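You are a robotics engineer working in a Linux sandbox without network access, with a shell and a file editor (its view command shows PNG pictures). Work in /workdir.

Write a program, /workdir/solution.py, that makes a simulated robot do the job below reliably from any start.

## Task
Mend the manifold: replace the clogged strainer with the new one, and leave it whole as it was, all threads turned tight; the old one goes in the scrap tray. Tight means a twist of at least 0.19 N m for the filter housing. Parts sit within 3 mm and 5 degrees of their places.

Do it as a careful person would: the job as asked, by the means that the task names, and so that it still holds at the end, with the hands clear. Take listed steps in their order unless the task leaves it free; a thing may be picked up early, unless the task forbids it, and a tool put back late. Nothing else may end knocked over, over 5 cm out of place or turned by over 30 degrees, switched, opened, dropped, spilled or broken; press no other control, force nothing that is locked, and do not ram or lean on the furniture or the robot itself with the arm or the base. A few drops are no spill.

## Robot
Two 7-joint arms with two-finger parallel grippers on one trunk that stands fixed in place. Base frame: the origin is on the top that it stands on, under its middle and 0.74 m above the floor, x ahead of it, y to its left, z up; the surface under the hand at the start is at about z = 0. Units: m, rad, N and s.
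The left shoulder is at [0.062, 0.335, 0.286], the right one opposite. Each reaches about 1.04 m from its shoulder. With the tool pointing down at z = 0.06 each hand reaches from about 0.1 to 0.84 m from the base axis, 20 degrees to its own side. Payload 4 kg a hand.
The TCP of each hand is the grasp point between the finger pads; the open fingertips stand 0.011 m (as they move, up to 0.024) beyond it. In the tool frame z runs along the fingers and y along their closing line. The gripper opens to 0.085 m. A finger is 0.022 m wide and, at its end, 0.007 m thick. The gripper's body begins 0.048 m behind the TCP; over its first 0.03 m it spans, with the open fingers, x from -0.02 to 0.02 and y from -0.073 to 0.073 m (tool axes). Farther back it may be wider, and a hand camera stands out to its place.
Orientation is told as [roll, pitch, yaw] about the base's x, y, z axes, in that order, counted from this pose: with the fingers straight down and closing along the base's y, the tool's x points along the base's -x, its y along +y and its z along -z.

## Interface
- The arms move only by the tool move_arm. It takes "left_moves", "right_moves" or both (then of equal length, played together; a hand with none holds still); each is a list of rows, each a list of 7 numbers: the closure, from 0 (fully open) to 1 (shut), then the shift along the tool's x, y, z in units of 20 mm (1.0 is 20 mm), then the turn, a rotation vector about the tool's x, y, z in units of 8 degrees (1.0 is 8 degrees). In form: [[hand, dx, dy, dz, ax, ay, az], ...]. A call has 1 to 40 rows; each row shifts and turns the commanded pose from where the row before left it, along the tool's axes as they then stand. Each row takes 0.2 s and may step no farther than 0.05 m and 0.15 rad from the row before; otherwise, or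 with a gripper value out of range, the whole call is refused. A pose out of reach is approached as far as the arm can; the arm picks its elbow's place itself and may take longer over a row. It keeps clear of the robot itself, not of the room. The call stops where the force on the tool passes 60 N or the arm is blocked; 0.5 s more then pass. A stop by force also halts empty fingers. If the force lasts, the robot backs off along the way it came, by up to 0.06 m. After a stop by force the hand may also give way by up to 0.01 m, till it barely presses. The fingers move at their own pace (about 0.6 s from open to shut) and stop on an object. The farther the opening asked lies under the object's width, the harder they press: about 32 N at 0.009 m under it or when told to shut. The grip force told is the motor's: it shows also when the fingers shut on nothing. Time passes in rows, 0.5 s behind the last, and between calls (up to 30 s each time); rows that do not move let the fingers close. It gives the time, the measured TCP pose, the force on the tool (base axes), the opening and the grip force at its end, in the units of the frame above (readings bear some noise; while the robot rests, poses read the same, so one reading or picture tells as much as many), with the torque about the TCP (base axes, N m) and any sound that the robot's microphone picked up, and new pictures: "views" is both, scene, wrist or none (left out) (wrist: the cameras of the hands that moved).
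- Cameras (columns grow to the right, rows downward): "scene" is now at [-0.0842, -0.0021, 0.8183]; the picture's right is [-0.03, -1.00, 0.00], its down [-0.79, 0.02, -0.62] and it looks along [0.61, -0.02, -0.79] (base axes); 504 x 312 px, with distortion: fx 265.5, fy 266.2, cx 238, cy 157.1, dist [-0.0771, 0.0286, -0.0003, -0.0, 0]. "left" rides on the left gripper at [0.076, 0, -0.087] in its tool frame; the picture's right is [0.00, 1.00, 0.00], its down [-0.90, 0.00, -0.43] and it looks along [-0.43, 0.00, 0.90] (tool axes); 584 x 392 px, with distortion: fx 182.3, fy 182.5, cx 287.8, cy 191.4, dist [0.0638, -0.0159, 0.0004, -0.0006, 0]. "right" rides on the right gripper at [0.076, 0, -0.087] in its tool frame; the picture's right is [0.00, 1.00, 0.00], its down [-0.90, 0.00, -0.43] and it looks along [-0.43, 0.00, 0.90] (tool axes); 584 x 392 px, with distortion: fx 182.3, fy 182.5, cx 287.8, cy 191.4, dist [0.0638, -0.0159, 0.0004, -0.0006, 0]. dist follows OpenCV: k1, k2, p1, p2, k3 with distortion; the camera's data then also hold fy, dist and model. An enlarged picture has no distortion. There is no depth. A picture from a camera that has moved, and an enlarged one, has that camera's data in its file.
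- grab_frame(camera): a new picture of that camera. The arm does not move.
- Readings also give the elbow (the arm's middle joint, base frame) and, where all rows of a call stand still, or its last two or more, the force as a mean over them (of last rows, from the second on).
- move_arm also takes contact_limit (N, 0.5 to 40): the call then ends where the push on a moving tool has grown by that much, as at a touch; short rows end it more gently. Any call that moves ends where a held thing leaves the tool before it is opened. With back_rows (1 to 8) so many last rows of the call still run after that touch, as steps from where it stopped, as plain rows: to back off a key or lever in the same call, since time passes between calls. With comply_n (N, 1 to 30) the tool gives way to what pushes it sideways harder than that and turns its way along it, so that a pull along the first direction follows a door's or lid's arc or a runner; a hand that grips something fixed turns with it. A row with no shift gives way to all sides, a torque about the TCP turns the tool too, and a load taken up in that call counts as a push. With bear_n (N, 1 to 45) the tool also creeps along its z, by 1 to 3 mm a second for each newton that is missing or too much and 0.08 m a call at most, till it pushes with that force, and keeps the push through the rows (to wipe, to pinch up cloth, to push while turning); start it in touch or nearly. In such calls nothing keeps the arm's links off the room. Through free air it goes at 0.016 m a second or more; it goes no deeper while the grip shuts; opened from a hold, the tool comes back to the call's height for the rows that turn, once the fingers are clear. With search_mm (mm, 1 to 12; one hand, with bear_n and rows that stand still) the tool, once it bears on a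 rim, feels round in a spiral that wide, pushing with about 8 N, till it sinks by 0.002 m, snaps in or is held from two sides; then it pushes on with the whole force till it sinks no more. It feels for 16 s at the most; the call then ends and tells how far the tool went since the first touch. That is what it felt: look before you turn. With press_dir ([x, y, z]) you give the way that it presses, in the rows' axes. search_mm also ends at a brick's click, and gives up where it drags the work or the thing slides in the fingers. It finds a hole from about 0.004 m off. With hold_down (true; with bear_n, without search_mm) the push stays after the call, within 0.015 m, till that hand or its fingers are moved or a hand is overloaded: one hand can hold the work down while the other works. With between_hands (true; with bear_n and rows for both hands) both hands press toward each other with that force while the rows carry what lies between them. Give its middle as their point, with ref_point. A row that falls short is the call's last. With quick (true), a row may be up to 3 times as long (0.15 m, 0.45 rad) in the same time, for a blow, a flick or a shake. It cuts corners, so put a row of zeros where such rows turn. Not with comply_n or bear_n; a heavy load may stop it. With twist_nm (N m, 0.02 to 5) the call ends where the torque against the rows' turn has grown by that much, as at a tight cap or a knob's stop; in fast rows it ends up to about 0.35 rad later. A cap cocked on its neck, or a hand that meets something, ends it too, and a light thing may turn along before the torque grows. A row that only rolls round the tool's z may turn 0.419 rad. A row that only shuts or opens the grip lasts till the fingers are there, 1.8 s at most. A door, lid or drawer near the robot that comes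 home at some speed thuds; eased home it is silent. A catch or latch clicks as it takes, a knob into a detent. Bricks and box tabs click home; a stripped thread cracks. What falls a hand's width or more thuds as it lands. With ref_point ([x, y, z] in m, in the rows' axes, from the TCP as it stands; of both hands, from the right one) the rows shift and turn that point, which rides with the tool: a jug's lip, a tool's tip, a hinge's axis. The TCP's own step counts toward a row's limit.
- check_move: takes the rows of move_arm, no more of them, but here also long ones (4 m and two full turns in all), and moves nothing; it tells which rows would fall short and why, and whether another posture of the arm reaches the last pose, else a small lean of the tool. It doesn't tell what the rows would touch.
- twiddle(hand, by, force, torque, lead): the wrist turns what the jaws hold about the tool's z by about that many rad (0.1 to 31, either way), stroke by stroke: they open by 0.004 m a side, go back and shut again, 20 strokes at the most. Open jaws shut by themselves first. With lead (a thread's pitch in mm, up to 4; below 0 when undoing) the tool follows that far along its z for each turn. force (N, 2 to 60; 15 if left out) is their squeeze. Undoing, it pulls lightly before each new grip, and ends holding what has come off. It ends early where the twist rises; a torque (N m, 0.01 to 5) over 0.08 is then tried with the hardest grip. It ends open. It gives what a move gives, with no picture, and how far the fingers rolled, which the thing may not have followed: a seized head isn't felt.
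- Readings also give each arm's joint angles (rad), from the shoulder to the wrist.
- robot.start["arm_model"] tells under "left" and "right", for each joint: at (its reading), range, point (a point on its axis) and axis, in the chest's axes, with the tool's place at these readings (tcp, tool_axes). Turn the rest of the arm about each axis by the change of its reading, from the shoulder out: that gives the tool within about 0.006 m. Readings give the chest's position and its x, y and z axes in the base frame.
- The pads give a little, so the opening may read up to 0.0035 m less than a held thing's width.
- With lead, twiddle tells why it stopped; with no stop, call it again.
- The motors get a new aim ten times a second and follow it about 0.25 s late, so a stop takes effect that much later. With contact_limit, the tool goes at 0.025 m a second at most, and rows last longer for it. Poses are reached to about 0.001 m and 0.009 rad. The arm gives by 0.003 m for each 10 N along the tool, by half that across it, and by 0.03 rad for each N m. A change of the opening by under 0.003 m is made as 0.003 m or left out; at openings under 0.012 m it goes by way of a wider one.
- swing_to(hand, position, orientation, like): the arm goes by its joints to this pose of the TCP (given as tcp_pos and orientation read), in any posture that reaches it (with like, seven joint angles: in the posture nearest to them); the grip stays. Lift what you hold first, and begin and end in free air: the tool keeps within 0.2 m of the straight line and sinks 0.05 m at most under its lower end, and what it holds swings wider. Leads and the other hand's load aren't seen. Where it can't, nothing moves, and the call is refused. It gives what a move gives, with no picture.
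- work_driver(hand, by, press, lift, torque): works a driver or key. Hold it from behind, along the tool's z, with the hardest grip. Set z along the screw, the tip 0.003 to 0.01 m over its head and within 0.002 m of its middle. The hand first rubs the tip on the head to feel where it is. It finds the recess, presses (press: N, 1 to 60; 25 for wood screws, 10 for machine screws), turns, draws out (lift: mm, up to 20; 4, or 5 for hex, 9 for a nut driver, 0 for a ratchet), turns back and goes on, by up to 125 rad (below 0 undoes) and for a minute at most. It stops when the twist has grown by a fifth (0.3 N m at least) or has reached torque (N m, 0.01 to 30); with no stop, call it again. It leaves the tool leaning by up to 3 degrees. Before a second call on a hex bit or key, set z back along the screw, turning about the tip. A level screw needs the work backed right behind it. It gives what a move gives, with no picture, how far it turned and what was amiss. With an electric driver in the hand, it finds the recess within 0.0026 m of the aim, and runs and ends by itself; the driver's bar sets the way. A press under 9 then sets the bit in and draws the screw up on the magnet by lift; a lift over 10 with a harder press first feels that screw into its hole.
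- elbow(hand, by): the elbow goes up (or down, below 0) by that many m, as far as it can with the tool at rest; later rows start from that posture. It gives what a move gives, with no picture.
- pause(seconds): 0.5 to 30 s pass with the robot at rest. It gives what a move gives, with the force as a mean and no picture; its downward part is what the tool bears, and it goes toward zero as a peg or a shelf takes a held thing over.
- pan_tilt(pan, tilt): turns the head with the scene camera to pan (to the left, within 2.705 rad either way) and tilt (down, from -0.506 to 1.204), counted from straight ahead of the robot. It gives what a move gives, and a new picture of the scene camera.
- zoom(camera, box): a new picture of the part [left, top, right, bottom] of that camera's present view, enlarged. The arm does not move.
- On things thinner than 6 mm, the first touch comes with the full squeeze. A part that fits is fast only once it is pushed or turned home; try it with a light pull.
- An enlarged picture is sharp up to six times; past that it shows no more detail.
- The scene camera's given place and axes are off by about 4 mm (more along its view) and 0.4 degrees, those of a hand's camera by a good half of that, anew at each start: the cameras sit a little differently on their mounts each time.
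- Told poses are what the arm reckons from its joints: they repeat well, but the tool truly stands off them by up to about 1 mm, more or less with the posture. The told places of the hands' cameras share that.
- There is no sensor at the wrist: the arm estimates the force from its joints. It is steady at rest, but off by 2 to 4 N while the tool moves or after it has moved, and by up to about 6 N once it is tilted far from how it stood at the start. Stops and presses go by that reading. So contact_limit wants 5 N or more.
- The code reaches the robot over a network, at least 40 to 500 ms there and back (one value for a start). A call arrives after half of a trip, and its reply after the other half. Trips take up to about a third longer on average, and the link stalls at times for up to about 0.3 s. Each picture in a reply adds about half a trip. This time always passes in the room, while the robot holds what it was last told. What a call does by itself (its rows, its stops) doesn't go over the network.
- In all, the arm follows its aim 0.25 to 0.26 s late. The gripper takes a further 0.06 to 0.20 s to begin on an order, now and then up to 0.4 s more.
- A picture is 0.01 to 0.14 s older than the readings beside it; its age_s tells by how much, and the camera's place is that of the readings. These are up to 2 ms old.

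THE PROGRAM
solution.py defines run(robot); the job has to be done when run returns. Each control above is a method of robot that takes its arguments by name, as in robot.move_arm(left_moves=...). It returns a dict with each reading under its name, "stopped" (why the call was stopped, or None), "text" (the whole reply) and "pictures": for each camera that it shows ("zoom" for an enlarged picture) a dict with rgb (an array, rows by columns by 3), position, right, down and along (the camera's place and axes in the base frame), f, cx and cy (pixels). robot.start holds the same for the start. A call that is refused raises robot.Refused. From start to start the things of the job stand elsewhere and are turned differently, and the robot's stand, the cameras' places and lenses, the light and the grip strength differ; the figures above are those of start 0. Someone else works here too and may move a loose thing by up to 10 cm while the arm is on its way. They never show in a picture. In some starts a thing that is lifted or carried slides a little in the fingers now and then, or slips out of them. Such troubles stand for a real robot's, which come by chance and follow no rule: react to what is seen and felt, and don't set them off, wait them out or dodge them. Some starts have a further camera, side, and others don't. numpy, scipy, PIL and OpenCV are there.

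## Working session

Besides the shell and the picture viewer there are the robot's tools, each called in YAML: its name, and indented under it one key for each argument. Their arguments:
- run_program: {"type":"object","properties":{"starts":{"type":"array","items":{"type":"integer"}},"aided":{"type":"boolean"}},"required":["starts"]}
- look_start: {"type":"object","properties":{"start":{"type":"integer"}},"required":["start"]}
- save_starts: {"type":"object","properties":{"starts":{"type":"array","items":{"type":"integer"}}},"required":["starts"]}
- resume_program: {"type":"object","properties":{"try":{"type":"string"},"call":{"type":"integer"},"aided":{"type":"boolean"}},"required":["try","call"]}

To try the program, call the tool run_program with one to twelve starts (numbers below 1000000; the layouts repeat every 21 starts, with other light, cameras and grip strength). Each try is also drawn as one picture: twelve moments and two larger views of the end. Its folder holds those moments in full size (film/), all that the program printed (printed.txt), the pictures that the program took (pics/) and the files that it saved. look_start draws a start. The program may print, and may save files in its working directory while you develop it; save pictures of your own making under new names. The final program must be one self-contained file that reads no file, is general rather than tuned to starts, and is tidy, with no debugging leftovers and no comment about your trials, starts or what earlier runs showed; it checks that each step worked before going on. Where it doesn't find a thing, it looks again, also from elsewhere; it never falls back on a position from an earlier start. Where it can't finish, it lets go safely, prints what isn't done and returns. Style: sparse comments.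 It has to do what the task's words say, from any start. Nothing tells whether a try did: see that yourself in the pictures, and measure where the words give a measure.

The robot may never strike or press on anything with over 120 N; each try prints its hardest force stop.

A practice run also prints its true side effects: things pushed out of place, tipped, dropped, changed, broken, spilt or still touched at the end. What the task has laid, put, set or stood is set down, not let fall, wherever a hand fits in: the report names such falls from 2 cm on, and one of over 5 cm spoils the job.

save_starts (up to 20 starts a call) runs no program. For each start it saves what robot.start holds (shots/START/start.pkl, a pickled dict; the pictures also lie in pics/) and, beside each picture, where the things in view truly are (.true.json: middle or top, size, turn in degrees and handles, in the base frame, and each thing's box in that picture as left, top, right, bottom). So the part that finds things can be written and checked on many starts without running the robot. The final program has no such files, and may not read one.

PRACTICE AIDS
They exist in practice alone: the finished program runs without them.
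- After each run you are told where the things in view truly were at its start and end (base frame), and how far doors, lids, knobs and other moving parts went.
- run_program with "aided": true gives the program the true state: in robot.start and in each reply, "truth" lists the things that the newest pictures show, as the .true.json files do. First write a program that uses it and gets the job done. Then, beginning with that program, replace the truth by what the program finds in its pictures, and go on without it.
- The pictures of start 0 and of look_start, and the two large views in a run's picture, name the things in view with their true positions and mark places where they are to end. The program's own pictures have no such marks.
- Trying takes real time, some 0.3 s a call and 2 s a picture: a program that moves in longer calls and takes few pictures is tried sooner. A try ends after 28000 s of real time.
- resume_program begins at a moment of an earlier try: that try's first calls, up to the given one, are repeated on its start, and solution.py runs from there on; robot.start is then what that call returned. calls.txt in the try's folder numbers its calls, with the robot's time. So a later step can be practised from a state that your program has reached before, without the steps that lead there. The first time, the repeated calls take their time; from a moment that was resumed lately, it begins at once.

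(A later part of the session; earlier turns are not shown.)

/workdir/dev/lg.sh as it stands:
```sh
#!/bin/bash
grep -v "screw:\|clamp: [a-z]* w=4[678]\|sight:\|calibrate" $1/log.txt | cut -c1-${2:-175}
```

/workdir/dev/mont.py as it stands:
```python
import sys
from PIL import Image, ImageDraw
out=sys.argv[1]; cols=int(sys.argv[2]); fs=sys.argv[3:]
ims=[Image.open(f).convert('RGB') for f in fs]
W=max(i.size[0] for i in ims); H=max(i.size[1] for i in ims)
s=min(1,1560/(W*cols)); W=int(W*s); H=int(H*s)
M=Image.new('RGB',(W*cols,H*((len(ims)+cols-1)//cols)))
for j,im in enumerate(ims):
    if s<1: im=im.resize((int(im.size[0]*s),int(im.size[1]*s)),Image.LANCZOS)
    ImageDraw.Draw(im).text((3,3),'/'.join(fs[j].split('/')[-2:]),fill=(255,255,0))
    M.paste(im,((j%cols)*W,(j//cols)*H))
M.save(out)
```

```bash
cd /workdir; dev/lg.sh runs/019_start3 190 | grep -v "twist" | tail -70
```

```text
 294.9 clamp: left w=25.2 gf=42 load=[ 0.2  0.  25.7] F=[-0.6, -1.4, 0.7]
 298.5 check_hold: ok last fit [-1.3 -0.5 27.9] tilt 1.4 model [ 0.2  0.  25.7] q=1.05 #32 | err [-0.1 -0.1  0.2] tilt 0
STRESS drop new strainer [484.2 145.8 193.6]
trying again: the new strainer slipped out of the fingers
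 313.1 study: True new strainer c=[484.9 145.5  45.5] ax=[0.0, 0.0, 1.0] guess [484.2 145.8  30.8] q=0.96 #34 | err [ 0.9 -0.5 -0.5] tilt 0
 313.1 best_grip: tcp [484.9 145.5  71.6] ang [0. 0. 0.] w 26 m 26
 319.0 confirm: True new strainer c=[484.6 145.6  45.5] ax=[0.0, 0.0, 1.0] q=1.00 #35 | err [ 0.6 -0.4 -0.5] tilt 0
 325.1 clamp: left w=25.2 gf=41 load=[ 0.1 -0.  26.3] F=[-1.0, -1.3, 0.7]
 328.6 check_hold: ok last fit [-0.6 -0.5 28.4] tilt 0.8 model [ 0.1 -0.  26.3] q=1.04 #36 | err [ 0.7 -0.3  0.7] tilt 0
 331.6 check_hold: ok last fit [-0.8 -0.3 28.6] tilt 1.5 model [ 0.1 -0.  26.3] q=1.06 #37 | err [ 1.3 -0.5  0.6] tilt 0
 331.6 track_manifold: [530.3  -0.6  26. ] q=0.71 #38
 335.5 feel: False pos [530.1  -0.7 204.5] foot 150.7 F=[-1.6, -0.1, -0.6] snd=thudpopthud
 335.5 check_hold: ok last fit [-0.9 -0.3 28.1] tilt 1.2 model [ 0.1 -0.  26.3] q=1.05 #39 | err [1.  0.3 0.2] tilt 0
 348.9 glide: stop pos [530.5  -0.4 133.7] F=[-1.2, 0.4, 2.4]
 350.4 glide: stop pos [530.5  -0.4 133.7] F=[-1.5, 0.0, 2.2]
 350.4 feel: True pos [530.5  -0.4 133.7] foot 79.9 F=[-1.5, 0.0, 2.2] snd=thudpopthud
 354.8 confirm: True new strainer c=[530.3  -0.9 107.2] ax=[0.0, 0.0, 1.0] q=0.99 #40 | err [ 0.3 -0.9 -0.8] tilt 0
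done: fit the new strainer
 363.3 study: True retainer c=[ 419.4 -200.2   26. ] ax=[-0.0, -0.0, 1.0] guess [ 419.  -200.1   30. ] q=1.00 #42 | err [ 1.4 -1.2  0. ] tilt 0
 363.3 best_grip: tcp [ 419.4 -200.2   44.2] ang [0. 0. 0.] w 24 m 26
 369.7 confirm: True retainer c=[ 418.8 -200.    26. ] ax=[0.0, 0.0, 1.0] q=1.00 #43 | err [ 0.8 -1.   0. ] tilt 0
 375.1 clamp: right w=24.1 gf=42 load=[ 0.4 -0.  18.2] F=[-2.4, -0.7, 0.5]
 378.7 check_hold: ok last fit [ 0.4 -0.4 19.5] tilt 0.1 model [ 0.4 -0.  18.2] q=1.01 #44 | err [ 0.9 -0.3  0. ] tilt 0
 382.4 check_hold: ok last fit [ 0.5 -0.9 18.1] tilt 0.1 model [ 0.4 -0.  18.2] q=1.00 #45 | err [ 0.5  0.  -0.5] tilt 0
 382.4 track_manifold: [530.5  -0.8  26. ] q=0.76 #46
 386.4 feel: False pos [530.7  -0.9 177.2] foot 150.9 F=[-1.0, -0.8, 0.9] snd=thudpopthud
 386.4 check_hold: ok last fit [ 0.8 -0.5 17.8] tilt 0.1 model [ 0.4 -0.  18.2] q=1.01 #47 | err [ 1.4  0.1 -0. ] tilt 0
 389.9 glide: stop pos [531.3  -0.7 162.5] F=[-1.3, 0.0, 1.2]
 391.6 glide: stop pos [531.2  -0.5 162.5] F=[-1.7, 0.5, 1.1]
 391.6 feel: True pos [531.2  -0.5 162.5] foot 136.2 F=[-1.7, 0.5, 1.1] snd=thudpopthud
 399.6 glide: stop pos [530.6  -0.9 176.9] F=[-0.4, 0.2, 0.7]
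 401.2 glide: stop pos [530.8  -0.4 176.9] F=[-0.8, 0.3, 1.2]
 401.2 feel: True pos [530.8  -0.4 176.9] foot None F=[-0.8, 0.3, 1.2] snd=thudpopthud
 403.5 play: BEAR {'bear_n': 22} [530.6  -0.6 175.6] F=[-5.4, -2.7, 22.1] snd=thudpopthudsnap None
 408.9 confirm: True retainer c=[531.   -0.6 143.6] ax=[0.0, 0.0, 1.0] q=0.99 #48 | err [ 1.  -0.6 -0.4] tilt 0
done: press the retainer home
 413.8 study: True housing c=[427.5 -71.9  66. ] ax=[0.0, 0.0, 1.0] guess [427.5 -71.7  42.2] q=0.85 #50 | err [ 1.5 -0.9  0. ] tilt 0
 413.8 best_grip: tcp [427.5 -71.9  93.9] ang [0. 0. 0.] w 48 m 26
 419.9 confirm: True housing c=[427.  -71.5  66. ] ax=[0.0, 0.0, 1.0] q=0.95 #51 | err [ 1.  -0.5  0. ] tilt 0
 430.8 check_hold: ok last fit [-8.9 -2.  32.3] tilt 31.5 model [-0.4 -0.  27.7] q=0.25 #52 | err [ 1.3  1.9 35.8] tilt 2
trying again: the housing slipped out of the fingers
 440.0 study: False housing c=[427.3 -71.1 219.8] ax=[-0.0, -0.0, 1.0] guess [427.3 -71.1  42.2] q=0.25 #52
 445.8 study: False housing c=[427.3 -71.1 219.8] ax=[-0.0, -0.0, 1.0] guess [ 364.3 -390.3   42.2] q=0.25 #52
 459.7 study: False housing c=[427.3 -71.1 219.8] ax=[-0.0, -0.0, 1.0] guess [543.1  17.4  42.2] q=0.25 #52
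 464.2 study: False housing c=[427.3 -71.1 219.8] ax=[-0.0, -0.0, 1.0] guess [524.4 -41.1  42.2] q=0.25 #52
 469.6 study: False housing c=[427.3 -71.1 219.8] ax=[-0.0, -0.0, 1.0] guess [548.  409.5  42.2] q=0.25 #52
 479.2 study: False housing c=[427.3 -71.1 219.8] ax=[-0.0, -0.0, 1.0] guess [ 283.1 -125.    42.2] q=0.31 #54
 486.0 study: False housing c=[427.3 -71.1 219.8] ax=[-0.0, -0.0, 1.0] guess [ 552.6 -414.6   42.2] q=0.24 #56
 492.1 study: False housing c=[427.3 -71.1 219.8] ax=[-0.0, -0.0, 1.0] guess [ 713.9 -340.6   42.2] q=0.02 #58
 505.2 study: False housing c=[427.3 -71.1 219.8] ax=[-0.0, -0.0, 1.0] guess [520.4 -33.4  42.2] q=0.02 #58
 510.5 study: False housing c=[427.3 -71.1 219.8] ax=[-0.0, -0.0, 1.0] guess [ 699.3 -162.4   42.2] q=0.29 #60
 515.6 study: False housing c=[427.3 -71.1 219.8] ax=[-0.0, -0.0, 1.0] guess [558.3  12.6  42.2] q=0.29 #60
 526.6 study: True housing c=[611.9 426.8  14.7] ax=[1.0, 0.01, -0.08] guess [689.4 338.5  42.2] q=0.50 #62 | err [331.9 545.8  -9.3] tilt 90
 526.6 best_grip: tcp [611.9 426.8  17.4] ang [0.  0.  0.6] w 48 m 26
 533.7 confirm: False housing c=[611.9 426.8  14.7] ax=[1.0, 0.01, -0.08] q=0.31 #63 | err [331.9 545.8  -9.3] tilt 90
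trying again: the housing is not where it was
 541.4 study: False housing c=[611.9 426.8  14.7] ax=[1.0, 0.01, -0.08] guess [611.9 426.8  42.2] q=0.31 #63
 554.8 study: False housing c=[611.9 426.8  14.7] ax=[1.0, 0.01, -0.08] guess [541.   18.2  42.2] q=0.31 #63
 559.2 study: False housing c=[611.9 426.8  14.7] ax=[1.0, 0.01, -0.08] guess [522.6 -32.5  42.2] q=0.31 #63
 564.6 study: False housing c=[611.9 426.8  14.7] ax=[1.0, 0.01, -0.08] guess [ 707.1 -272.5   42.2] q=0.31 #63
 580.5 study: False housing c=[611.9 426.8  14.7] ax=[1.0, 0.01, -0.08] guess [ 684.1 -162.1   42.2] q=0.16 #65
 588.2 study: False housing c=[611.9 426.8  14.7] ax=[1.0, 0.01, -0.08] guess [520.5 -33.3  42.2] q=0.16 #65
 595.1 study: False housing c=[611.9 426.8  14.7] ax=[1.0, 0.01, -0.08] guess [554.7  12.5  42.2] q=0.37 #67
 605.0 study: False housing c=[611.9 426.8  14.7] ax=[1.0, 0.01, -0.08] guess [ 705.1 -349.7   42.2] q=0.23 #69
 612.8 study: False housing c=[611.9 426.8  14.7] ax=[1.0, 0.01, -0.08] guess [ 281.4 -125.1   42.2] q=0.48 #71
 619.7 study: False housing c=[611.9 426.8  14.7] ax=[1.0, 0.01, -0.08] guess [ 550.4 -413.9   42.2] q=0.23 #73
 633.6 study: False housing c=[611.9 426.8  14.7] ax=[1.0, 0.01, -0.08] guess [653.2 406.   42.2] q=0.01 #75
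 651.2 study: False housing c=[611.9 426.8  14.7] ax=[1.0, 0.01, -0.08] guess [559.2 -27.4  42.2] q=0.01 #75
could not screw the housing tight: the housing was not found
not done: screw the housing tight
```

```bash
cd /workdir; dev/lg.sh runs/019_start12 190 | grep -v "twist" | sed -n 1,140p
```

```text
STRESS plan {'clogged strainer': 0.27471951229639835, 'retainer': 0.5315940355063292}
  65.1 study: True new strainer c=[650.1 138.4  45.5] ax=[0.0, -0.0, 1.0] guess [662.5 140.6  30.8] q=0.94 #10 | err [ 1.1  0.4 -0.5] tilt 0
done: find the parts
  76.9 study: False housing c=[530.    0.9 114. ] ax=[0.0, 0.0, 1.0] guess [530.    0.9 114. ] q=0.47 #12
  94.4 study: False housing c=[530.    0.9 114. ] ax=[0.0, 0.0, 1.0] guess [553.7 -19.7  42.2] q=0.48 #14
 102.3 study: False housing c=[530.    0.9 114. ] ax=[0.0, 0.0, 1.0] guess [ 696.8 -267.5   42.2] q=0.31 #16
 114.7 study: False housing c=[530.    0.9 114. ] ax=[0.0, 0.0, 1.0] guess [ 336.6 -377.8   42.2] q=0.31 #16
 124.9 study: False housing c=[530.    0.9 114. ] ax=[0.0, 0.0, 1.0] guess [574.4  23.   42.2] q=0.47 #18
 141.7 study: False housing c=[530.    0.9 114. ] ax=[0.0, 0.0, 1.0] guess [ 718.8 -376.1   42.2] q=0.02 #20
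 153.3 study: True housing c=[530.8   0.3 114. ] ax=[0.0, 0.0, 1.0] guess [605.3  46.5  42.2] q=0.84 #22 | err [0.8 0.3 0. ] tilt 0
 168.4 confirm: True housing c=[530.3   0.9 114. ] ax=[0.0, 0.0, 1.0] q=0.90 #23 | err [0.3 0.9 0. ] tilt 0
 258.5 tug: False pos [530.2   0.6 149.7] F=[-1.0, -0.8, -4.0]
 279.4 tug: False pos [530.3   0.8 152.7] F=[-2.0, -3.0, -3.1]
 302.3 tug: True pos [529.4   0.9 155.5] F=[-0.5, -0.5, -2.5]
 304.4 feel: False pos [530.1   0.7 167.7] foot 91.9 F=[-0.5, -0.2, -1.8] snd=
 308.1 check_hold: ok last fit [-0.7  0.1 29.9] tilt -0.2 model [-0.3 -0.  27.6] q=0.93 #24 | err [-0.1  0.8  0.3] tilt 0
 311.5 check_hold: ok last fit [-0.5  0.2 29.4] tilt -0.7 model [-0.3 -0.  27.6] q=0.99 #25 | err [-0.6  0.2 -0.1] tilt 0
 324.6 glide: stop pos [399.1 -80.4  94.1] F=[-0.2, -0.4, -0.8]
 326.0 glide: stop pos [399.4 -80.3  94.2] F=[0.0, 0.1, -1.0]
 326.0 feel: True pos [399.4 -80.3  94.2] foot 18.5 F=[0.0, 0.1, -1.0] snd=
 329.9 confirm: True housing c=[400.3 -80.2  66. ] ax=[0.0, 0.0, 1.0] q=0.99 #26 | err [0.3 0.8 0. ] tilt 0
done: take off the housing
 332.7 confirm: True retainer c=[530.6  -0.1 143. ] ax=[0.0, 0.0, 1.0] q=1.00 #27 | err [ 0.6 -0.1 -1. ] tilt 0
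 332.7 best_grip: tcp [530.6  -0.1 161.2] ang [0. 0. 0.] w 24 m 26
 337.5 confirm: True retainer c=[530.7   0.7 143. ] ax=[0.0, 0.0, 1.0] q=1.00 #28 | err [ 0.7  0.7 -1. ] tilt 0
 349.2 clamp: right w=24.0 gf=40 load=[-0.6  0.  17.9] F=[-0.8, 0.1, 1.8]
 351.3 feel: False pos [529.6   0.4 172.5] foot 146.6 F=[-0.8, -0.5, 0.4] snd=pop
 354.2 check_hold: ok last fit [-0.5  0.4 18.7] tilt -0.2 model [-0.6  0.  17.9] q=1.04 #29 | err [ 0.9  0.8 -0.6] tilt 0
 358.6 check_hold: ok last fit [-0.9  0.5 18.7] tilt -0.2 model [-0.6  0.  17.9] q=1.04 #30 | err [ 1.   0.2 -0.8] tilt 0
 371.4 glide: stop pos [ 409.4 -210.3   43.5] F=[-0.1, 0.3, 3.6]
 372.8 glide: stop pos [ 409.4 -210.3   43.5] F=[-0.1, 0.5, 2.7]
 372.8 feel: True pos [ 409.4 -210.3   43.5] foot 17.6 F=[-0.1, 0.5, 2.7] snd=pop
 377.4 confirm: True retainer c=[ 410.3 -210.3   26. ] ax=[0.0, 0.0, 1.0] q=1.00 #31 | err [1.3 0.7 0. ] tilt 0
done: take off the retainer
 380.8 confirm: True clogged strainer c=[530.5   0.1 107.5] ax=[0.0, 0.0, 1.0] q=0.94 #32 | err [ 0.5  0.1 -0.5] tilt 0
 380.8 best_grip: tcp [530.5   0.1 133.6] ang [0. 0. 0.] w 26 m 26
 385.8 confirm: True clogged strainer c=[530.5   1.1 107.5] ax=[0.0, 0.0, 1.0] q=0.94 #33 | err [ 0.5  1.1 -0.5] tilt 0
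 398.3 clamp: right w=26.1 gf=40 load=[ 0.4  0.  25.4] F=[-1.6, 0.5, -0.2]
 400.4 feel: False pos [530.1   0.7 145.1] foot 92.2 F=[-1.1, -0.3, -0.8] snd=pop
 404.1 check_hold: ok last fit [ 0.3  0.4 26.1] tilt -0.0 model [ 0.4  0.  25.4] q=0.82 #34 | err [-0.3 -0.   0. ] tilt 0
STRESS drop clogged strainer [ 559.6 -198.3  192.9]
trying again: the clogged strainer slipped out of the fingers
 421.3 study: False clogged strainer c=[ 559.6 -198.3  192.9] ax=[0.0, 0.0, 1.0] guess [ 559.6 -198.3   30.8] q=0.37 #36
 431.6 study: False clogged strainer c=[ 559.6 -198.3  192.9] ax=[0.0, 0.0, 1.0] guess [ 561.2 -209.6   30.8] q=0.38 #38
 436.7 study: False clogged strainer c=[ 559.6 -198.3  192.9] ax=[0.0, 0.0, 1.0] guess [397.5 -62.3  30.8] q=0.38 #38
trying again: the right hand did not get to its place
 458.0 study: False clogged strainer c=[ 559.6 -198.3  192.9] ax=[0.0, 0.0, 1.0] guess [ 559.6 -198.3   30.8] q=0.38 #40
 468.2 study: False clogged strainer c=[ 559.6 -198.3  192.9] ax=[0.0, 0.0, 1.0] guess [ 561.2 -209.7   30.8] q=0.39 #42
 477.0 study: False clogged strainer c=[ 559.6 -198.3  192.9] ax=[0.0, 0.0, 1.0] guess [397.8 -62.3  30.8] q=0.37 #44
trying again: the right hand did not get to its place
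 497.6 study: False clogged strainer c=[ 559.6 -198.3  192.9] ax=[0.0, 0.0, 1.0] guess [ 559.6 -198.3   30.8] q=0.36 #46
trying again: the right hand did not get to its place
 519.8 study: False clogged strainer c=[ 559.6 -198.3  192.9] ax=[0.0, 0.0, 1.0] guess [ 559.6 -198.3   30.8] q=0.38 #48
trying again: the right hand did not get to its place
 542.2 study: False clogged strainer c=[ 559.6 -198.3  192.9] ax=[0.0, 0.0, 1.0] guess [ 559.6 -198.3   30.8] q=0.45 #50
trying again: the right hand did not get to its place
 564.7 study: False clogged strainer c=[ 559.6 -198.3  192.9] ax=[0.0, 0.0, 1.0] guess [ 559.6 -198.3   30.8] q=0.37 #52
trying again: the right hand did not get to its place
 586.9 study: False clogged strainer c=[ 559.6 -198.3  192.9] ax=[0.0, 0.0, 1.0] guess [ 559.6 -198.3   30.8] q=0.36 #54
trying again: the right hand did not get to its place
 608.1 study: False clogged strainer c=[ 559.6 -198.3  192.9] ax=[0.0, 0.0, 1.0] guess [ 559.6 -198.3   30.8] q=0.38 #56
trying again: the right hand did not get to its place
 630.6 study: False clogged strainer c=[ 559.6 -198.3  192.9] ax=[0.0, 0.0, 1.0] guess [ 559.6 -198.3   30.8] q=0.47 #58
trying again: the right hand did not get to its place
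could not put the clogged strainer in the tray: it kept going wrong
 653.0 study: True new strainer c=[650.2 138.3  45.5] ax=[0.0, -0.0, 1.0] guess [650.1 138.4  30.8] q=0.94 #60 | err [ 1.2  0.3 -0.5] tilt 0
 653.0 best_grip: tcp [650.2 138.3  71.6] ang [0. 0. 0.] w 26 m 26
 660.3 confirm: True new strainer c=[649.5 138.3  45.5] ax=[0.0, 0.0, 1.0] q=0.99 #61 | err [ 0.5  0.3 -0.5] tilt 0
 668.4 clamp: left w=26.1 gf=40 load=[-0.1 -0.  25.3] F=[3.7, 0.0, -2.0]
 672.2 check_hold: ok last fit [-1.7  0.1 28.1] tilt 1.3 model [-0.1 -0.  25.3] q=1.01 #62 | err [0.3 0.  0.1] tilt 0
 676.0 check_hold: ok last fit [-1.4  0.1 27.7] tilt 1.1 model [-0.1 -0.  25.3] q=1.06 #63 | err [0.8 0.4 0.1] tilt 0
 676.0 track_manifold: [530.2   1.1  26. ] q=0.78 #64
 680.5 feel: False pos [529.8   1.2 203.5] foot 150.7 F=[1.6, 0.9, -3.3] snd=popthud
 680.5 check_hold: ok last fit [-1.5  0.1 27.4] tilt 1.2 model [-0.1 -0.  25.3] q=1.07 #65 | err [-0.1  0.2  0.2] tilt 0
 695.2 glide: stop pos [530.5   0.7 132.8] F=[-0.5, -0.9, -0.9]
 696.9 glide: stop pos [530.4   0.7 132.8] F=[-0.4, -0.4, -0.7]
 696.9 feel: True pos [530.4   0.7 132.8] foot 80.0 F=[-0.4, -0.4, -0.7] snd=popthud
 701.9 confirm: True new strainer c=[530.9   0.7 107.2] ax=[0.0, 0.0, 1.0] q=1.00 #66 | err [ 0.9  0.7 -0.8] tilt 0
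done: fit the new strainer
 711.5 study: True retainer c=[ 406.4 -210.    26. ] ax=[0.0, -0.0, 1.0] guess [ 410.3 -210.3   30. ] q=0.51 #68 | err [-2.6  1.   0. ] tilt 0
 711.5 best_grip: tcp [ 406.4 -210.    44.2] ang [0. 0. 0.] w 24 m 26
 719.1 confirm: True retainer c=[ 409.7 -210.5   26. ] ax=[0.0, 0.0, 1.0] q=1.00 #69 | err [0.7 0.5 0. ] tilt 0
 721.1 confirm: True retainer c=[ 409.9 -210.1   26. ] ax=[0.0, 0.0, 1.0] q=1.00 #70 | err [0.9 0.9 0. ] tilt 0
 727.4 clamp: right w=24.0 gf=40 load=[-0.4  0.  18. ] F=[-1.1, -0.1, 3.0]
 731.1 check_hold: ok last fit [-0.9  0.1 19.1] tilt 0.1 model [-0.4  0.  18. ] q=1.01 #71 | err [0.4 0.1 0. ] tilt 0
STRESS drop retainer [ 469.5 -105.1  173.7]
trying again: the retainer slipped out of the fingers
 750.3 study: True retainer c=[ 466.6 -105.2   22.5] ax=[0.04, -0.04, 1.0] guess [ 469.5 -105.1   30. ] q=0.51 #73 | err [-2.4 -0.2 -3.5] tilt 0
 750.3 best_grip: tcp [ 467.4 -105.9   40.7] ang [ -1.5   3.1 -67.6] w 24 m 8
 759.4 confirm: True retainer c=[ 470.2 -106.8   22.5] ax=[0.04, -0.04, 1.0] q=0.65 #74 | err [ 1.2 -1.8 -3.5] tilt 0
 761.4 confirm: True retainer c=[ 470.1 -106.3   22.5] ax=[0.04, -0.04, 1.0] q=0.67 #75 | err [ 1.1 -1.3 -3.5] tilt 0
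 769.0 clamp: right w=24.0 gf=40 load=[-0.6 -0.  20.7] F=[0.3, -1.2, 4.7]
 772.7 check_hold: SLID last fit [ 1.1  0.5 18.6] tilt 0.0 model [ 1.1  0.  18.6] q=1.01 #76 | err [ 0.6  0.4 -1.9] tilt 0
 774.7 check_hold: ok last fit [ 1.1  0.6 18.5] tilt 0.0 model [ 1.1  0.  18.6] q=0.99 #77 | err [ 0.5  0.4 -2.1] tilt 0
 777.8 check_hold: ok last fit [ 0.7  0.9 18. ] tilt 0.0 model [ 1.1  0.  18.6] q=1.01 #78 | err [-0.4  0.1 -1.8] tilt 4
 777.8 track_manifold: [530.    1.2  26. ] q=0.66 #79
 782.6 feel: False pos [530.5  -0.1 176.9] foot 150.2 F=[-1.3, -0.3, 1.9] snd=popthudthud
 782.6 check_hold: ok last fit [ 1.   0.5 18.1] tilt 0.0 model [ 1.1  0.  18.6] q=1.04 #80 | err [ 0.1 -0.1 -1.7] tilt 4
 791.8 glide: stop pos [530.2  -0.5 162. ] F=[-0.4, 0.6, 4.0]
 793.5 glide: stop pos [530.1  -0.5 161.9] F=[-0.1, 0.5, 3.0]
 793.5 feel: True pos [530.1  -0.5 161.9] foot 135.2 F=[-0.1, 0.5, 3.0] snd=popthudthud
 806.1 glide: stop pos [530.1   1.4 177.3] F=[-0.4, -1.2, 3.4]
 807.8 glide: stop pos [530.1   1.8 177.3] F=[-0.9, -0.7, 2.6]
 807.8 feel: True pos [530.1   1.8 177.3] foot None F=[-0.9, -0.7, 2.6] snd=popthudthud
 810.3 play: BEAR {'bear_n': 22} [530.2   1.7 175.9] F=[-3.5, -3.7, 22.5] snd=popthudthudsnap None
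 816.5 confirm: True retainer c=[530.6  -0.  143. ] ax=[0.0, 0.0, 1.0] q=0.99 #81 | err [ 0.6 -0.  -1. ] tilt 0
done: press the retainer home
 822.4 study: False housing c=[400.3 -80.2  66. ] ax=[0.0, 0.0, 1.0] guess [400.3 -80.2  42.2] q=0.44 #83
 833.8 study: False housing c=[400.3 -80.2  66. ] ax=[0.0, 0.0, 1.0] guess [ 330.7 -378.    42.2] q=0.13 #85
 843.4 study: False housing c=[400.3 -80.2  66. ] ax=[0.0, 0.0, 1.0] guess [398.7 -67.5  42.2] q=0.39 #87
 860.2 study: True housing c=[401.2 -79.8  67.8] ax=[-0.08, -0.01, -1.0] guess [ 396.2 -105.1   42.2] q=0.53 #89 | err [1.2 1.2 1.8] tilt 0
 871.3 confirm: True housing c=[399.3 -82.9  67.8] ax=[-0.08, 0.03, -1.0] q=0.81 #90 | err [-0.7 -1.9  1.8] tilt 0
 873.3 confirm: True housing c=[399.7 -82.9  67.8] ax=[-0.06, 0.05, -1.0] q=0.66 #91 | err [-0.3 -1.9  1.8] tilt 0
 886.3 check_hold: SLID last fit [-19.1   1.3  23.9] tilt 129.4 model [-19.1   0.   23.9] q=0.89 #92 | err [-0.9  3.2 -2.5] tilt 0
 888.4 check_hold: ok last fit [-19.2   1.   24.3] tilt 129.6 model [-19.1   0.   23.9] q=0.83 #93 | err [-0.8  3.3 -2.4] tilt 0
 893.5 check_hold: ok last fit [-19.1   1.2  23.8] tilt 129.8 model [-19.1   0.   23.9] q=0.73 #94 | err [ 0.9 -1.9 -3.3] tilt 90
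 901.0 glide: stop pos [393.3 -50.5  47.7] F=[0.8, -0.5, 2.5]
 902.4 glide: stop pos [393.1 -50.4  47.7] F=[0.6, -0.5, 3.0]
 902.4 feel: True pos [393.1 -50.4  47.7] foot 11.4 F=[0.6, -0.5, 3.0] snd=popthudthudsnap
 915.8 study: True housing c=[409.3 -75.   42.2] ax=[-0.18, 0.98, -0.0] guess [400.8 -78.8  42.2] q=0.54 #96 | err [5.3 1.  0.2] tilt 90
 927.4 confirm: False housing c=[409.3 -75.   42.2] ax=[0.18, -0.98, 0.0] q=0.47 #97 | err [5.3 1.  0.2] tilt 90
trying again: the housing is not where it was
 942.3 study: True housing c=[409.3 -74.6  42.2] ax=[-0.17, 0.99, -0.0] guess [409.3 -75.   42.2] q=0.57 #99 | err [5.3 1.4 0.2] tilt 90
 942.3 best_grip: tcp [409.3 -74.6  44.9] ang [  0.    0.  -80.2] w 48 m 26
 951.6 confirm: True housing c=[404.5 -75.2  42.2] ax=[-0.18, 0.98, 0.0] q=0.93 #100 | err [0.5 0.8 0.2] tilt 90
 953.6 confirm: True housing c=[404.4 -75.6  42.2] ax=[-0.18, 0.98, 0.0] q=0.91 #101 | err [0.4 0.4 0.2] tilt 90
 963.6 check_hold: ok last fit [-1.2 -2.5 14. ] tilt -108.7 model [-0.2  0.   2.2] q=0.54 #102 | err [-0.1  1.   1. ] tilt 90
 971.7 check_hold: ok last fit [ 0.2 -2.6 12.1] tilt -106.2 model [-0.2  0.   2.2] q=0.54 #103 | err [-0.3  0.3  0.8] tilt 90
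 975.7 glide: stop pos [399.3 -80.9  44.7] F=[-0.2, -1.5, -0.8]
 977.1 glide: stop pos [399.5 -80.7  44.7] F=[-0.2, -1.3, -1.7]
 977.1 feel: True pos [399.5 -80.7  44.7] foot 18.1 F=[-0.2, -1.3, -1.7] snd=popthudthudsnap
 992.3 study: True housing c=[404.8 -77.7  41.6] ax=[0.14, -0.99, 0.09] guess [399.5 -80.5  42.2] q=0.58 #105 | err [ 4.8  2.3 -0.4] tilt 90
 992.3 best_grip: tcp [404.8 -77.7  44.4] ang [  0.   0. -82.] w 48 m 26
1001.7 confirm: True housing c=[399.5 -78.1  41.6] ax=[0.18, -0.98, 0.09] q=0.64 #106 | err [-0.5  1.9 -0.4] tilt 90
1003.6 confirm: True housing c=[399.4 -78.5  41.6] ax=[0.18, -0.98, 0.09] q=0.62 #107 | err [-0.6  1.5 -0.4] tilt 90
1013.9 check_hold: ok last fit [-0.5 -2.  14. ] tilt 72.2 model [ 0.  -0.   4.3] q=0.59 #108 | err [-0.2  2.1  0.3] tilt 90
1016.4 check_hold: ok last fit [-0.2 -2.1 13.2] tilt 73.2 model [ 0.  -0.   4.3] q=0.58 #109 | err [0.1 1.7 0.7] tilt 95
1020.1 glide: stop pos [399.8 -80.8  50.2] F=[-0.7, -1.0, -0.3]
1021.6 glide: stop pos [400.2 -80.6  49.9] F=[-1.0, -0.3, 0.1]
1021.6 feel: True pos [400.2 -80.6  49.9] foot 21.5 F=[-1.0, -0.3, 0.1] snd=popthudthudsnap
```

```bash
cd /workdir; R=runs/019_start12; ls $R | head -30; python dev/mont.py m0.png 4 $R/d011* $R/d012* $R/d013* $R/d014* $R/d021* $R/d022* $R/d035* $R/d036* $R/d067* $R/d068* $R/d082* $R/d083* $R/d088* $R/d089* $R/d095* $R/d096*
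```

```text
calls.txt
d001_cal.jpg
d002_cal.jpg
d003_cal.jpg
d004_cal.jpg
d005_cal.jpg
d006_cal.jpg
d007_cal.jpg
d008_cal.jpg
d009_study_new_strainer.jpg
d010_study_new_strainer.jpg
d011_study_housing.jpg
d012_study_housing.jpg
d013_study_housing.jpg
d014_study_housing.jpg
d015_study_housing.jpg
d016_study_housing.jpg
d017_study_housing.jpg
d018_study_housing.jpg
d019_study_housing.jpg
d020_study_housing.jpg
d021_study_housing.jpg
d022_study_housing.jpg
d023_confirm_housing.jpg
d024_inhand_housing.jpg
d025_inhand_housing.jpg
d026_confirm_housing.jpg
d027_confirm_retainer.jpg
d028_confirm_retainer.jpg
d029_inhand_retainer.jpg
```

View /workdir/m0.png

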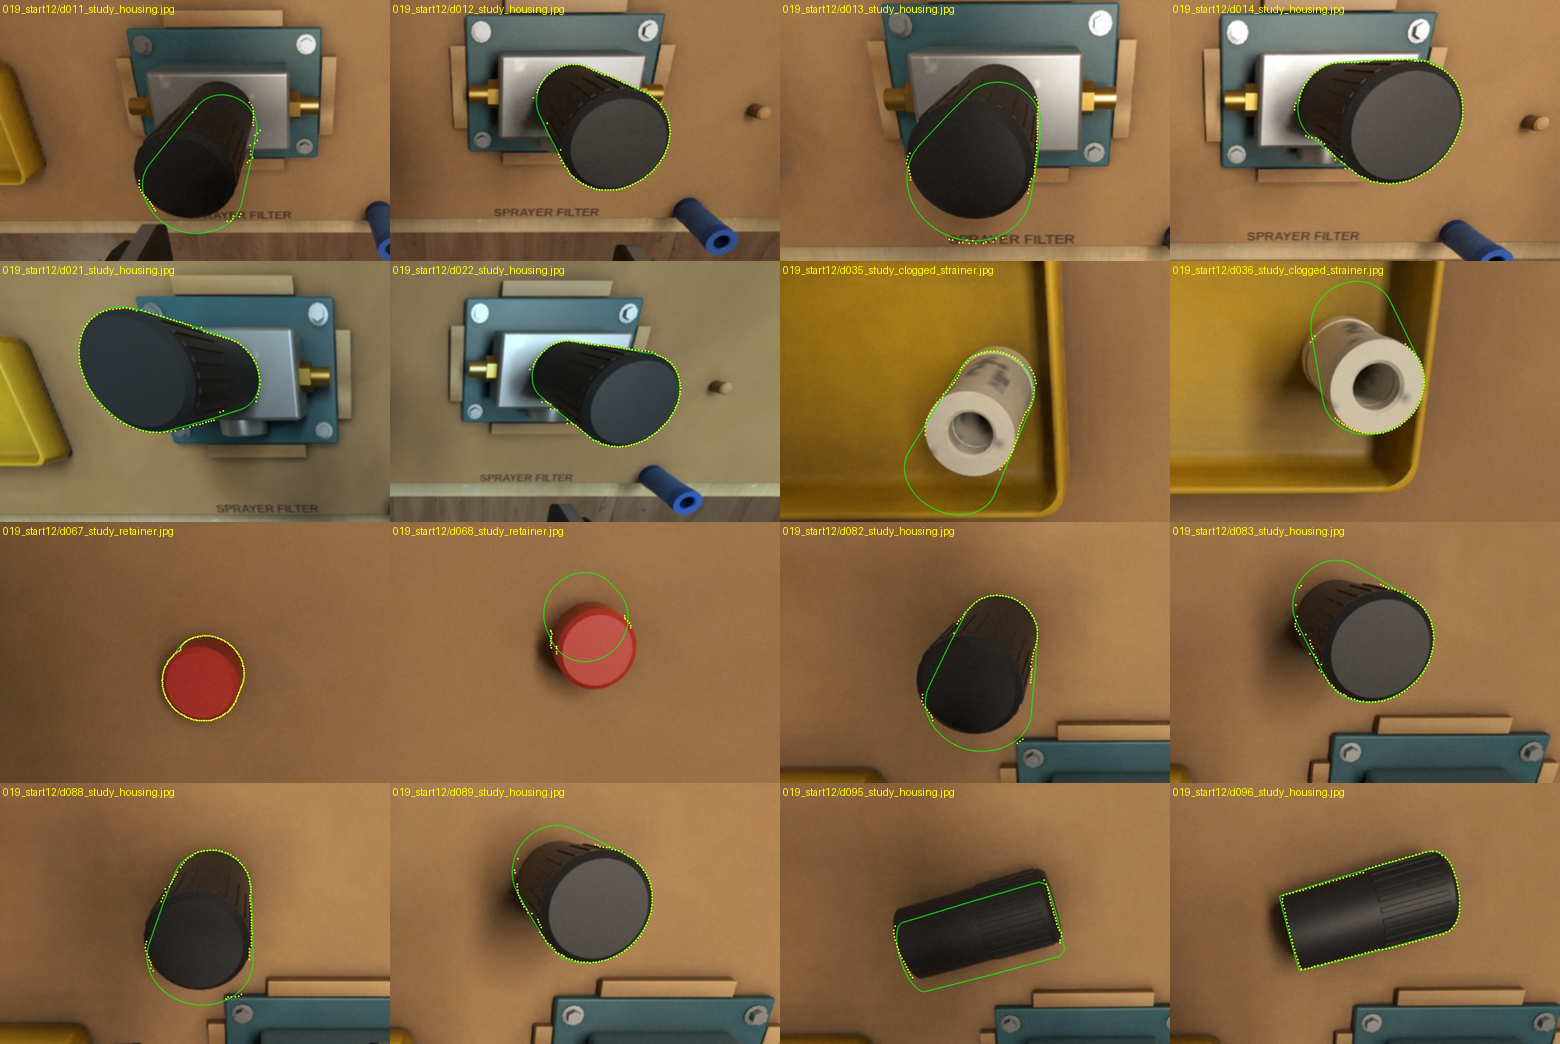

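```bash
cd /workdir; R=runs/019_start12; grep "calibrate\|sight" $R/log.txt | head; sed -n 1,70p $R/calls.txt | cut -c1-200; ls $R/pics | head -40
```

```text
   4.2 sight: True manifold c=[527.   -1.1  26. ] ax=[0.0, 0.0, 1.0] yaw 0
  20.7 calibrate: True left t=[0.4 1.2 4.1] r=[-0.8  0.8  0.4] plate=[530.3   0.3  26. ] q=0.78 #4
  29.8 sight: True manifold c=[532.3   4.7  26. ] ax=[0.0, 0.0, 1.0] yaw 1
  46.6 calibrate: True right t=[ 5.8 -4.7  4.1] r=[ -1.5 -25.   46.7] plate=[530.    0.9  26. ] q=0.78 #8
  53.1 sight: True scrap tray c=[ 535.6 -240.4   48. ] ax=[0.0, 0.0, 1.0] yaw -5
1 1.9 s move_arm
2 4.2 s move_arm
3 4.7 s zoom
4 6.8 s move_arm
5 7.2 s zoom
6 9.1 s move_arm
7 9.6 s zoom
8 11.2 s move_arm
9 16.9 s move_arm
10 17.4 s zoom
11 19.0 s move_arm
12 20.7 s move_arm
13 21.2 s zoom
14 27.2 s move_arm
15 29.8 s move_arm
16 30.2 s zoom
17 32.5 s move_arm
18 32.9 s zoom
19 34.9 s move_arm
20 35.4 s zoom
21 37.0 s move_arm
22 42.7 s move_arm
23 43.2 s zoom
24 44.9 s move_arm
25 46.6 s move_arm
26 47.0 s zoom
27 53.1 s move_arm
28 53.5 s zoom
29 56.2 s move_arm
30 58.7 s move_arm
31 59.1 s zoom
32 61.8 s move_arm
33 62.2 s zoom
34 62.8 s zoom
35 65.1 s move_arm
36 65.6 s zoom
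37 66.2 s zoom
38 70.0 s move_arm
39 73.8 s move_arm
40 74.2 s zoom
41 74.8 s zoom
42 76.9 s move_arm
43 77.3 s zoom
44 78.0 s zoom
45 81.9 s move_arm
46 84.5 s move_arm
47 84.9 s zoom
48 87.6 s move_arm
49 91.1 s move_arm
50 91.6 s zoom
51 92.2 s zoom
52 94.4 s move_arm
53 94.8 s zoom
54 95.5 s zoom
55 98.8 s move_arm
56 99.3 s zoom
57 99.9 s zoom
58 102.3 s move_arm
59 102.7 s zoom
60 103.3 s zoom
61 107.5 s move_arm
62 107.9 s zoom
63 111.1 s move_arm
64 111.5 s zoom
65 112.1 s zoom
66 114.7 s move_arm
67 115.1 s zoom
68 115.7 s zoom
69 121.2 s move_arm
70 121.7 s zoom
000_left.json
000_left.png
000_right.json
000_right.png
000_scene.json
000_scene.png
003_zoom.json
003_zoom.png
006_zoom.json
006_zoom.png
008_zoom.json
008_zoom.png
012_zoom.json
012_zoom.png
015_zoom.json
015_zoom.png
019_zoom.json
019_zoom.png
022_zoom.json
022_zoom.png
024_zoom.json
024_zoom.png
028_zoom.json
028_zoom.png
031_zoom.json
031_zoom.png
034_zoom.json
034_zoom.png
038_zoom.json
038_zoom.png
040_zoom.json
040_zoom.png
041_zoom.json
041_zoom.png
044_zoom.json
044_zoom.png
045_zoom.json
045_zoom.png
049_zoom.json
049_zoom.png
```

```bash
cd /workdir; grep -h "calibrate" runs/01[5-9]_start*/log.txt | cut -c1-150; cat dev/ot.py dev/u2.py
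```

```text
  16.4 calibrate: True left t=[-0.1  1.4  0.1] r=[-0.5  0.6 -0.1] plate=[530.5   0.8  26. ] q=0.78 #4
  37.7 calibrate: True right t=[-0.1  0.7 -4.5] r=[-2.1  1.2  0.1] plate=[529.7   0.8  26. ] q=0.80 #8
  19.9 calibrate: True left t=[-3.2 -1.5 -0.1] r=[-0.2  1.2 -1.7] plate=[530.1  -0.9  26. ] q=0.78 #4
  44.8 calibrate: True right t=[ 2.1  3.1 -2.3] r=[-1.   2.2 -0.7] plate=[531.9   0.1  26. ] q=0.81 #8
  19.9 calibrate: True left t=[1.1 0.1 0.9] r=[ 0.1 -0.2  0.2] plate=[530.6  -0.1  26. ] q=0.80 #4
  44.1 calibrate: True right t=[-1.3  1.   5.8] r=[-1.8 -0.3  1.7] plate=[530.6   0.4  26. ] q=0.80 #8
  17.1 calibrate: True left t=[-1.2 -0.1  3.8] r=[ 0.3 -0.2 -0.2] plate=[529.7   0.4  26. ] q=0.80 #4
  39.2 calibrate: True right t=[ 2.1  0.7 -0.7] r=[ 2.3 -0.9 -0.4] plate=[529.3   0.1  26. ] q=0.80 #8
  16.7 calibrate: True left t=[-0.1  0.1 -0.4] r=[-0.9 -0.4 -0.2] plate=[529.8  -0.4  26. ] q=0.78 #4
  37.4 calibrate: True right t=[1.8 2.8 4.7] r=[ 0.5 -0.2 -0.1] plate=[530.4  -0.3  26. ] q=0.80 #8
  16.2 calibrate: True left t=[ 0.1 -0.3  0.5] r=[-3.1  0.1  1.6] plate=[529.4   0.7  26. ] q=0.80 #4
  36.9 calibrate: True right t=[-1.6  0.3  2.1] r=[-3.8 -0.4 -0.6] plate=[529.8   0.5  26. ] q=0.79 #8
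  18.6 calibrate: True left t=[ 1.8  0.3 -7.2] r=[-1.  -0.9 -0.2] plate=[529.8   0.2  26. ] q=0.80 #4
  41.8 calibrate: True right t=[0.5 2.3 7.1] r=[-2.4  1.2  0.1] plate=[530.    0.4  26. ] q=0.79 #8
  22.5 calibrate: True left t=[ 0.9 -1.8 -0.4] r=[-1.1  0.3  0. ] plate=[530.6   1.1  26. ] q=0.80 #4
  49.5 calibrate: True right t=[-0.3  1.8  2.1] r=[-1.8  0.5  0.1] plate=[530.3   0.9  26. ] q=0.80 #8
  20.6 calibrate: True left t=[ 0.9  0.1 -1.4] r=[-0.5  3.6  0. ] plate=[529.7  -0.6  26. ] q=0.80 #4
  45.8 calibrate: True right t=[-1.7 -0.7  0.1] r=[0.1 0.7 0.4] plate=[530.2   0.2  26. ] q=0.81 #8
  16.4 calibrate: True left t=[-0.1  1.4 -0. ] r=[-0.5  0.4  0.3] plate=[530.4   0.8  26. ] q=0.79 #4
  37.5 calibrate: True right t=[-0.1  0.7 -4.6] r=[-2.1  1.2 -0.1] plate=[529.7   0.9  26. ] q=0.80 #8
  19.9 calibrate: True left t=[-3.4 -1.5 -0.1] r=[-0.2  1.6 -2.3] plate=[530.2  -0.9  26. ] q=0.78 #4
  44.8 calibrate: True right t=[ 2.4  3.2 -2.4] r=[-0.7  1.5 -0.1] plate=[531.9   0.2  26. ] q=0.82 #8
  16.9 calibrate: True left t=[-1.  -0.2  3.8] r=[ 0.1 -0.6  0.2] plate=[529.7   0.4  26. ] q=0.79 #4
  38.9 calibrate: True right t=[ 2.   0.9 -0.8] r=[ 2.6 -0.4 -0.7] plate=[529.3   0.2  26. ] q=0.80 #8
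  16.6 calibrate: True left t=[-0.2  0.2 -0.2] r=[-0.4 -0.1 -0.4] plate=[530.   -0.5  26. ] q=0.77 #4
  37.2 calibrate: True right t=[1.6 2.7 4.5] r=[ 0.2  0.6 -0.8] plate=[530.3  -0.5  26. ] q=0.80 #8
  16.2 calibrate: True left t=[-0.  -0.4  0.4] r=[-3.2  0.4  1.2] plate=[529.4   0.7  26. ] q=0.80 #4
  36.8 calibrate: True right t=[-1.2  0.3  2.2] r=[-3.7 -1.3  0.3] plate=[529.7   0.6  26. ] q=0.80 #8
  16.2 calibrate: True left t=[ 0.1  0.8 -0.1] r=[-1.4  0.1  0.3] plate=[530.4   0.7  26. ] q=0.77 #4
  37.2 calibrate: True right t=[-0.3  0.6 -4.7] r=[-2.3  2.  -0.3] plate=[529.7   0.9  26. ] q=0.80 #8
  19.5 calibrate: True left t=[-3.3 -1.4 -0. ] r=[-0.1  1.5 -2.4] plate=[530.2  -0.9  26. ] q=0.78 #4
  44.2 calibrate: True right t=[ 2.5  3.2 -2.3] r=[-0.6  1.1 -0.1] plate=[531.8   0.1  26. ] q=0.81 #8
  20.7 calibrate: True left t=[0.4 1.2 4.1] r=[-0.8  0.8  0.4] plate=[530.3   0.3  26. ] q=0.78 #4
  46.6 calibrate: True right t=[ 5.8 -4.7  4.1] r=[ -1.5 -25.   46.7] plate=[530.    0.9  26. ] q=0.78 #8
  15.8 calibrate: True left t=[0.6 1.2 1.8] r=[-3.8 -0.8  0.2] plate=[530.5   0.6  26. ] q=0.79 #4
  36.9 calibrate: True right t=[ 1.4 -0.7  0.3] r=[-1.  1. -1.] plate=[528.9   0.5  26. ] q=0.80 #8
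  16.9 calibrate: True left t=[-0.4  1.5  1.8] r=[ 0.1  0.4 -0.5] plate=[530.4   0.4  26. ] q=0.79 #4
  37.1 calibrate: True right t=[ 2.8 -0.6  3.7] r=[0.2 0.5 0. ] plate=[529.9   1.5  26. ] q=0.81 #8
  18.4 calibrate: True left t=[ 0.3  0.1 -2.8] r=[1.1 0.3 0.5] plate=[530.4  -0.4  26. ] q=0.79 #4
  41.3 calibrate: True right t=[ 3.1 -0.1  3.8] r=[ 0.7 -1.3 -0.1] plate=[530.9  -0.5  26. ] q=0.79 #8
  17.0 calibrate: True left t=[-0.4  1.9  2.4] r=[-0.1 -0.6 -0. ] plate=[529.   -0.7  26. ] q=0.78 #4
  37.5 calibrate: True right t=[0.8 0.4 0.5] r=[-0.1  1.4 -0. ] plate=[531.    0.7  26. ] q=0.82 #8
  16.6 calibrate: True left t=[-2.8  1.7  3.1] r=[ 1.2 -1.6  0.3] plate=[529.9   0.2  26. ] q=0.77 #4
  37.8 calibrate: True right t=[-2.2  2.6  5. ] r=[ 0.6  0.3 -0.2] plate=[529.8   0.   26. ] q=0.79 #8
import sys,json,glob,pickle,numpy as np,cv2
sys.path.insert(0,'/workdir/dev')
import main as M
from main import *
np.set_printoptions(precision=3,suppress=True,linewidth=200)
def pic(path):
    d=json.load(open(path[:-4]+'.json')); d['rgb']=cv2.imread(path)[:,:,::-1].copy(); return d
def sheet(ims,cols,name):
    s=1560/cols/584 if cols>2 else 1
    ims=[cv2.resize(i,(int(584*s),int(392*s)),interpolation=cv2.INTER_AREA) for i in ims]
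    while len(ims)%cols: ims.append(ims[0]*0)
    cv2.imwrite(name,np.vstack([np.hstack(ims[i:i+cols]) for i in range(0,len(ims),cols)])[:,:,::-1])
class FakeRobot:
    class Refused(Exception): pass
    start=pickle.load(open(sorted(glob.glob('/workdir/shots/*/start.pkl'))[0],'rb'))
from ot import *
CAL=pickle.load(open('/workdir/dev/cal.pkl','rb'))
J=Job(FakeRobot())
def ld(run,pat): return [pickle.load(open(f,'rb')) for f in sorted(glob.glob(run+'/*'+pat+'.pkl'))]
def mk(run,d):
    h=min(('left','right'),key=lambda h: np.linalg.norm(np.array(d['state'][h+'_tcp_pos'])-d['pic']['position']))
    b=View(ld(run,'01_overz' if h=='left' else '06_overz')[0]['pic'],None,np.zeros(6)).board
    v=View(d['pic'],b,CAL[run,h]); s=d['state']; p=np.array(s[h+'_tcp_pos']); R=tool_axes(s[h+'_orientation'])
    for side in (1,-1): v.hide(p+(finger_points(s[h+'_gripper_width']-0.0006,side)*[1.1,1,1]+0.001*UP)@R.T)
    return v,p,R,h
if __name__=='__main__':
  for run in sorted(glob.glob('/workdir/runs/010_*')):
    for f in sorted(glob.glob(run+'/*.pkl')):
        if not any(k in f for k in('cal','plate','man')): continue
        d=pickle.load(open(f,'rb')); v,p,R,h=mk(run,d)
        t=[t for t in d['truth'] if 'sprayer man' in t['name']]
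        if not t: continue
        c=at(t[0]['centre'],PLATE_Z)
        x,q=refine(lambda x:[(v,J.plate,spin(UP*x[2])*[1+x[3],1+x[4],1],c+at(x,0))],[.005,.005,.05,.02,.02])
        print(run[-7:],f.split('/')[-1],h,p,'err',x[:2]*1000,'half',np.array([54.5,75])*(1+x[3:]),'q %.2f'%q)
```

```bash
cd /workdir; R=runs/019_start12; python dev/mont.py m0.png 2 $R/d005* $R/d006* $R/d007* $R/d008*; cat $R/pics/015_zoom.json; echo; cat $R/pics/019_zoom.json; echo; ls $R/pics | sed -n 14,30p
```

```text
{"position": [0.6066, 0.0004, 0.376], "right": [0.0025, -1.0, -0.0014], "down": [-0.9029, -0.0029, 0.43], "along": [-0.43, 0.0002, -0.9029], "f": 700.3, "cx": 294.5, "cy": 316.3, "age_s": 0.113}
{"position": [0.4249, -0.11, 0.407], "right": [-0.0013, 1.0, 0.003], "down": [0.9021, -0.0001, 0.4314], "along": [0.4315, 0.0034, -0.9021], "f": 286.9, "cx": 292.5, "cy": 266.1, "age_s": 0.132}
012_zoom.png
015_zoom.json
015_zoom.png
019_zoom.json
019_zoom.png
022_zoom.json
022_zoom.png
024_zoom.json
024_zoom.png
028_zoom.json
028_zoom.png
031_zoom.json
031_zoom.png
034_zoom.json
034_zoom.png
038_zoom.json
038_zoom.png
```

View /workdir/m0.png

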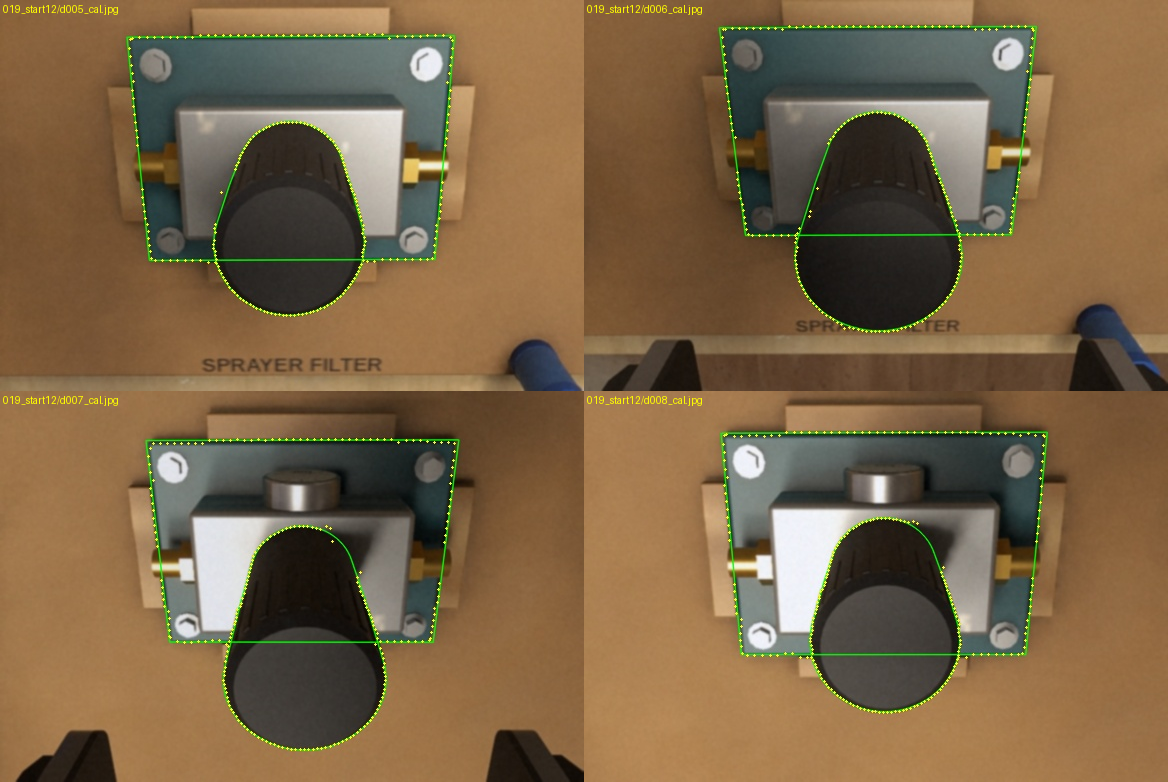

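```bash
cd /workdir; R=runs/019_start3; python dev/mont.py m0.png 3 $R/d052* $R/d053* $R/d054* $R/d070* $R/d071* $R/d062*; ls $R/film; ls $R/*.png
```

```text
00_0s.png
01_31s.png
02_58s.png
03_96s.png
04_129s.png
05_163s.png
06_204s.png
07_268s.png
08_334s.png
09_436s.png
10_538s.png
11_659s.png
runs/019_start3/film.png
```

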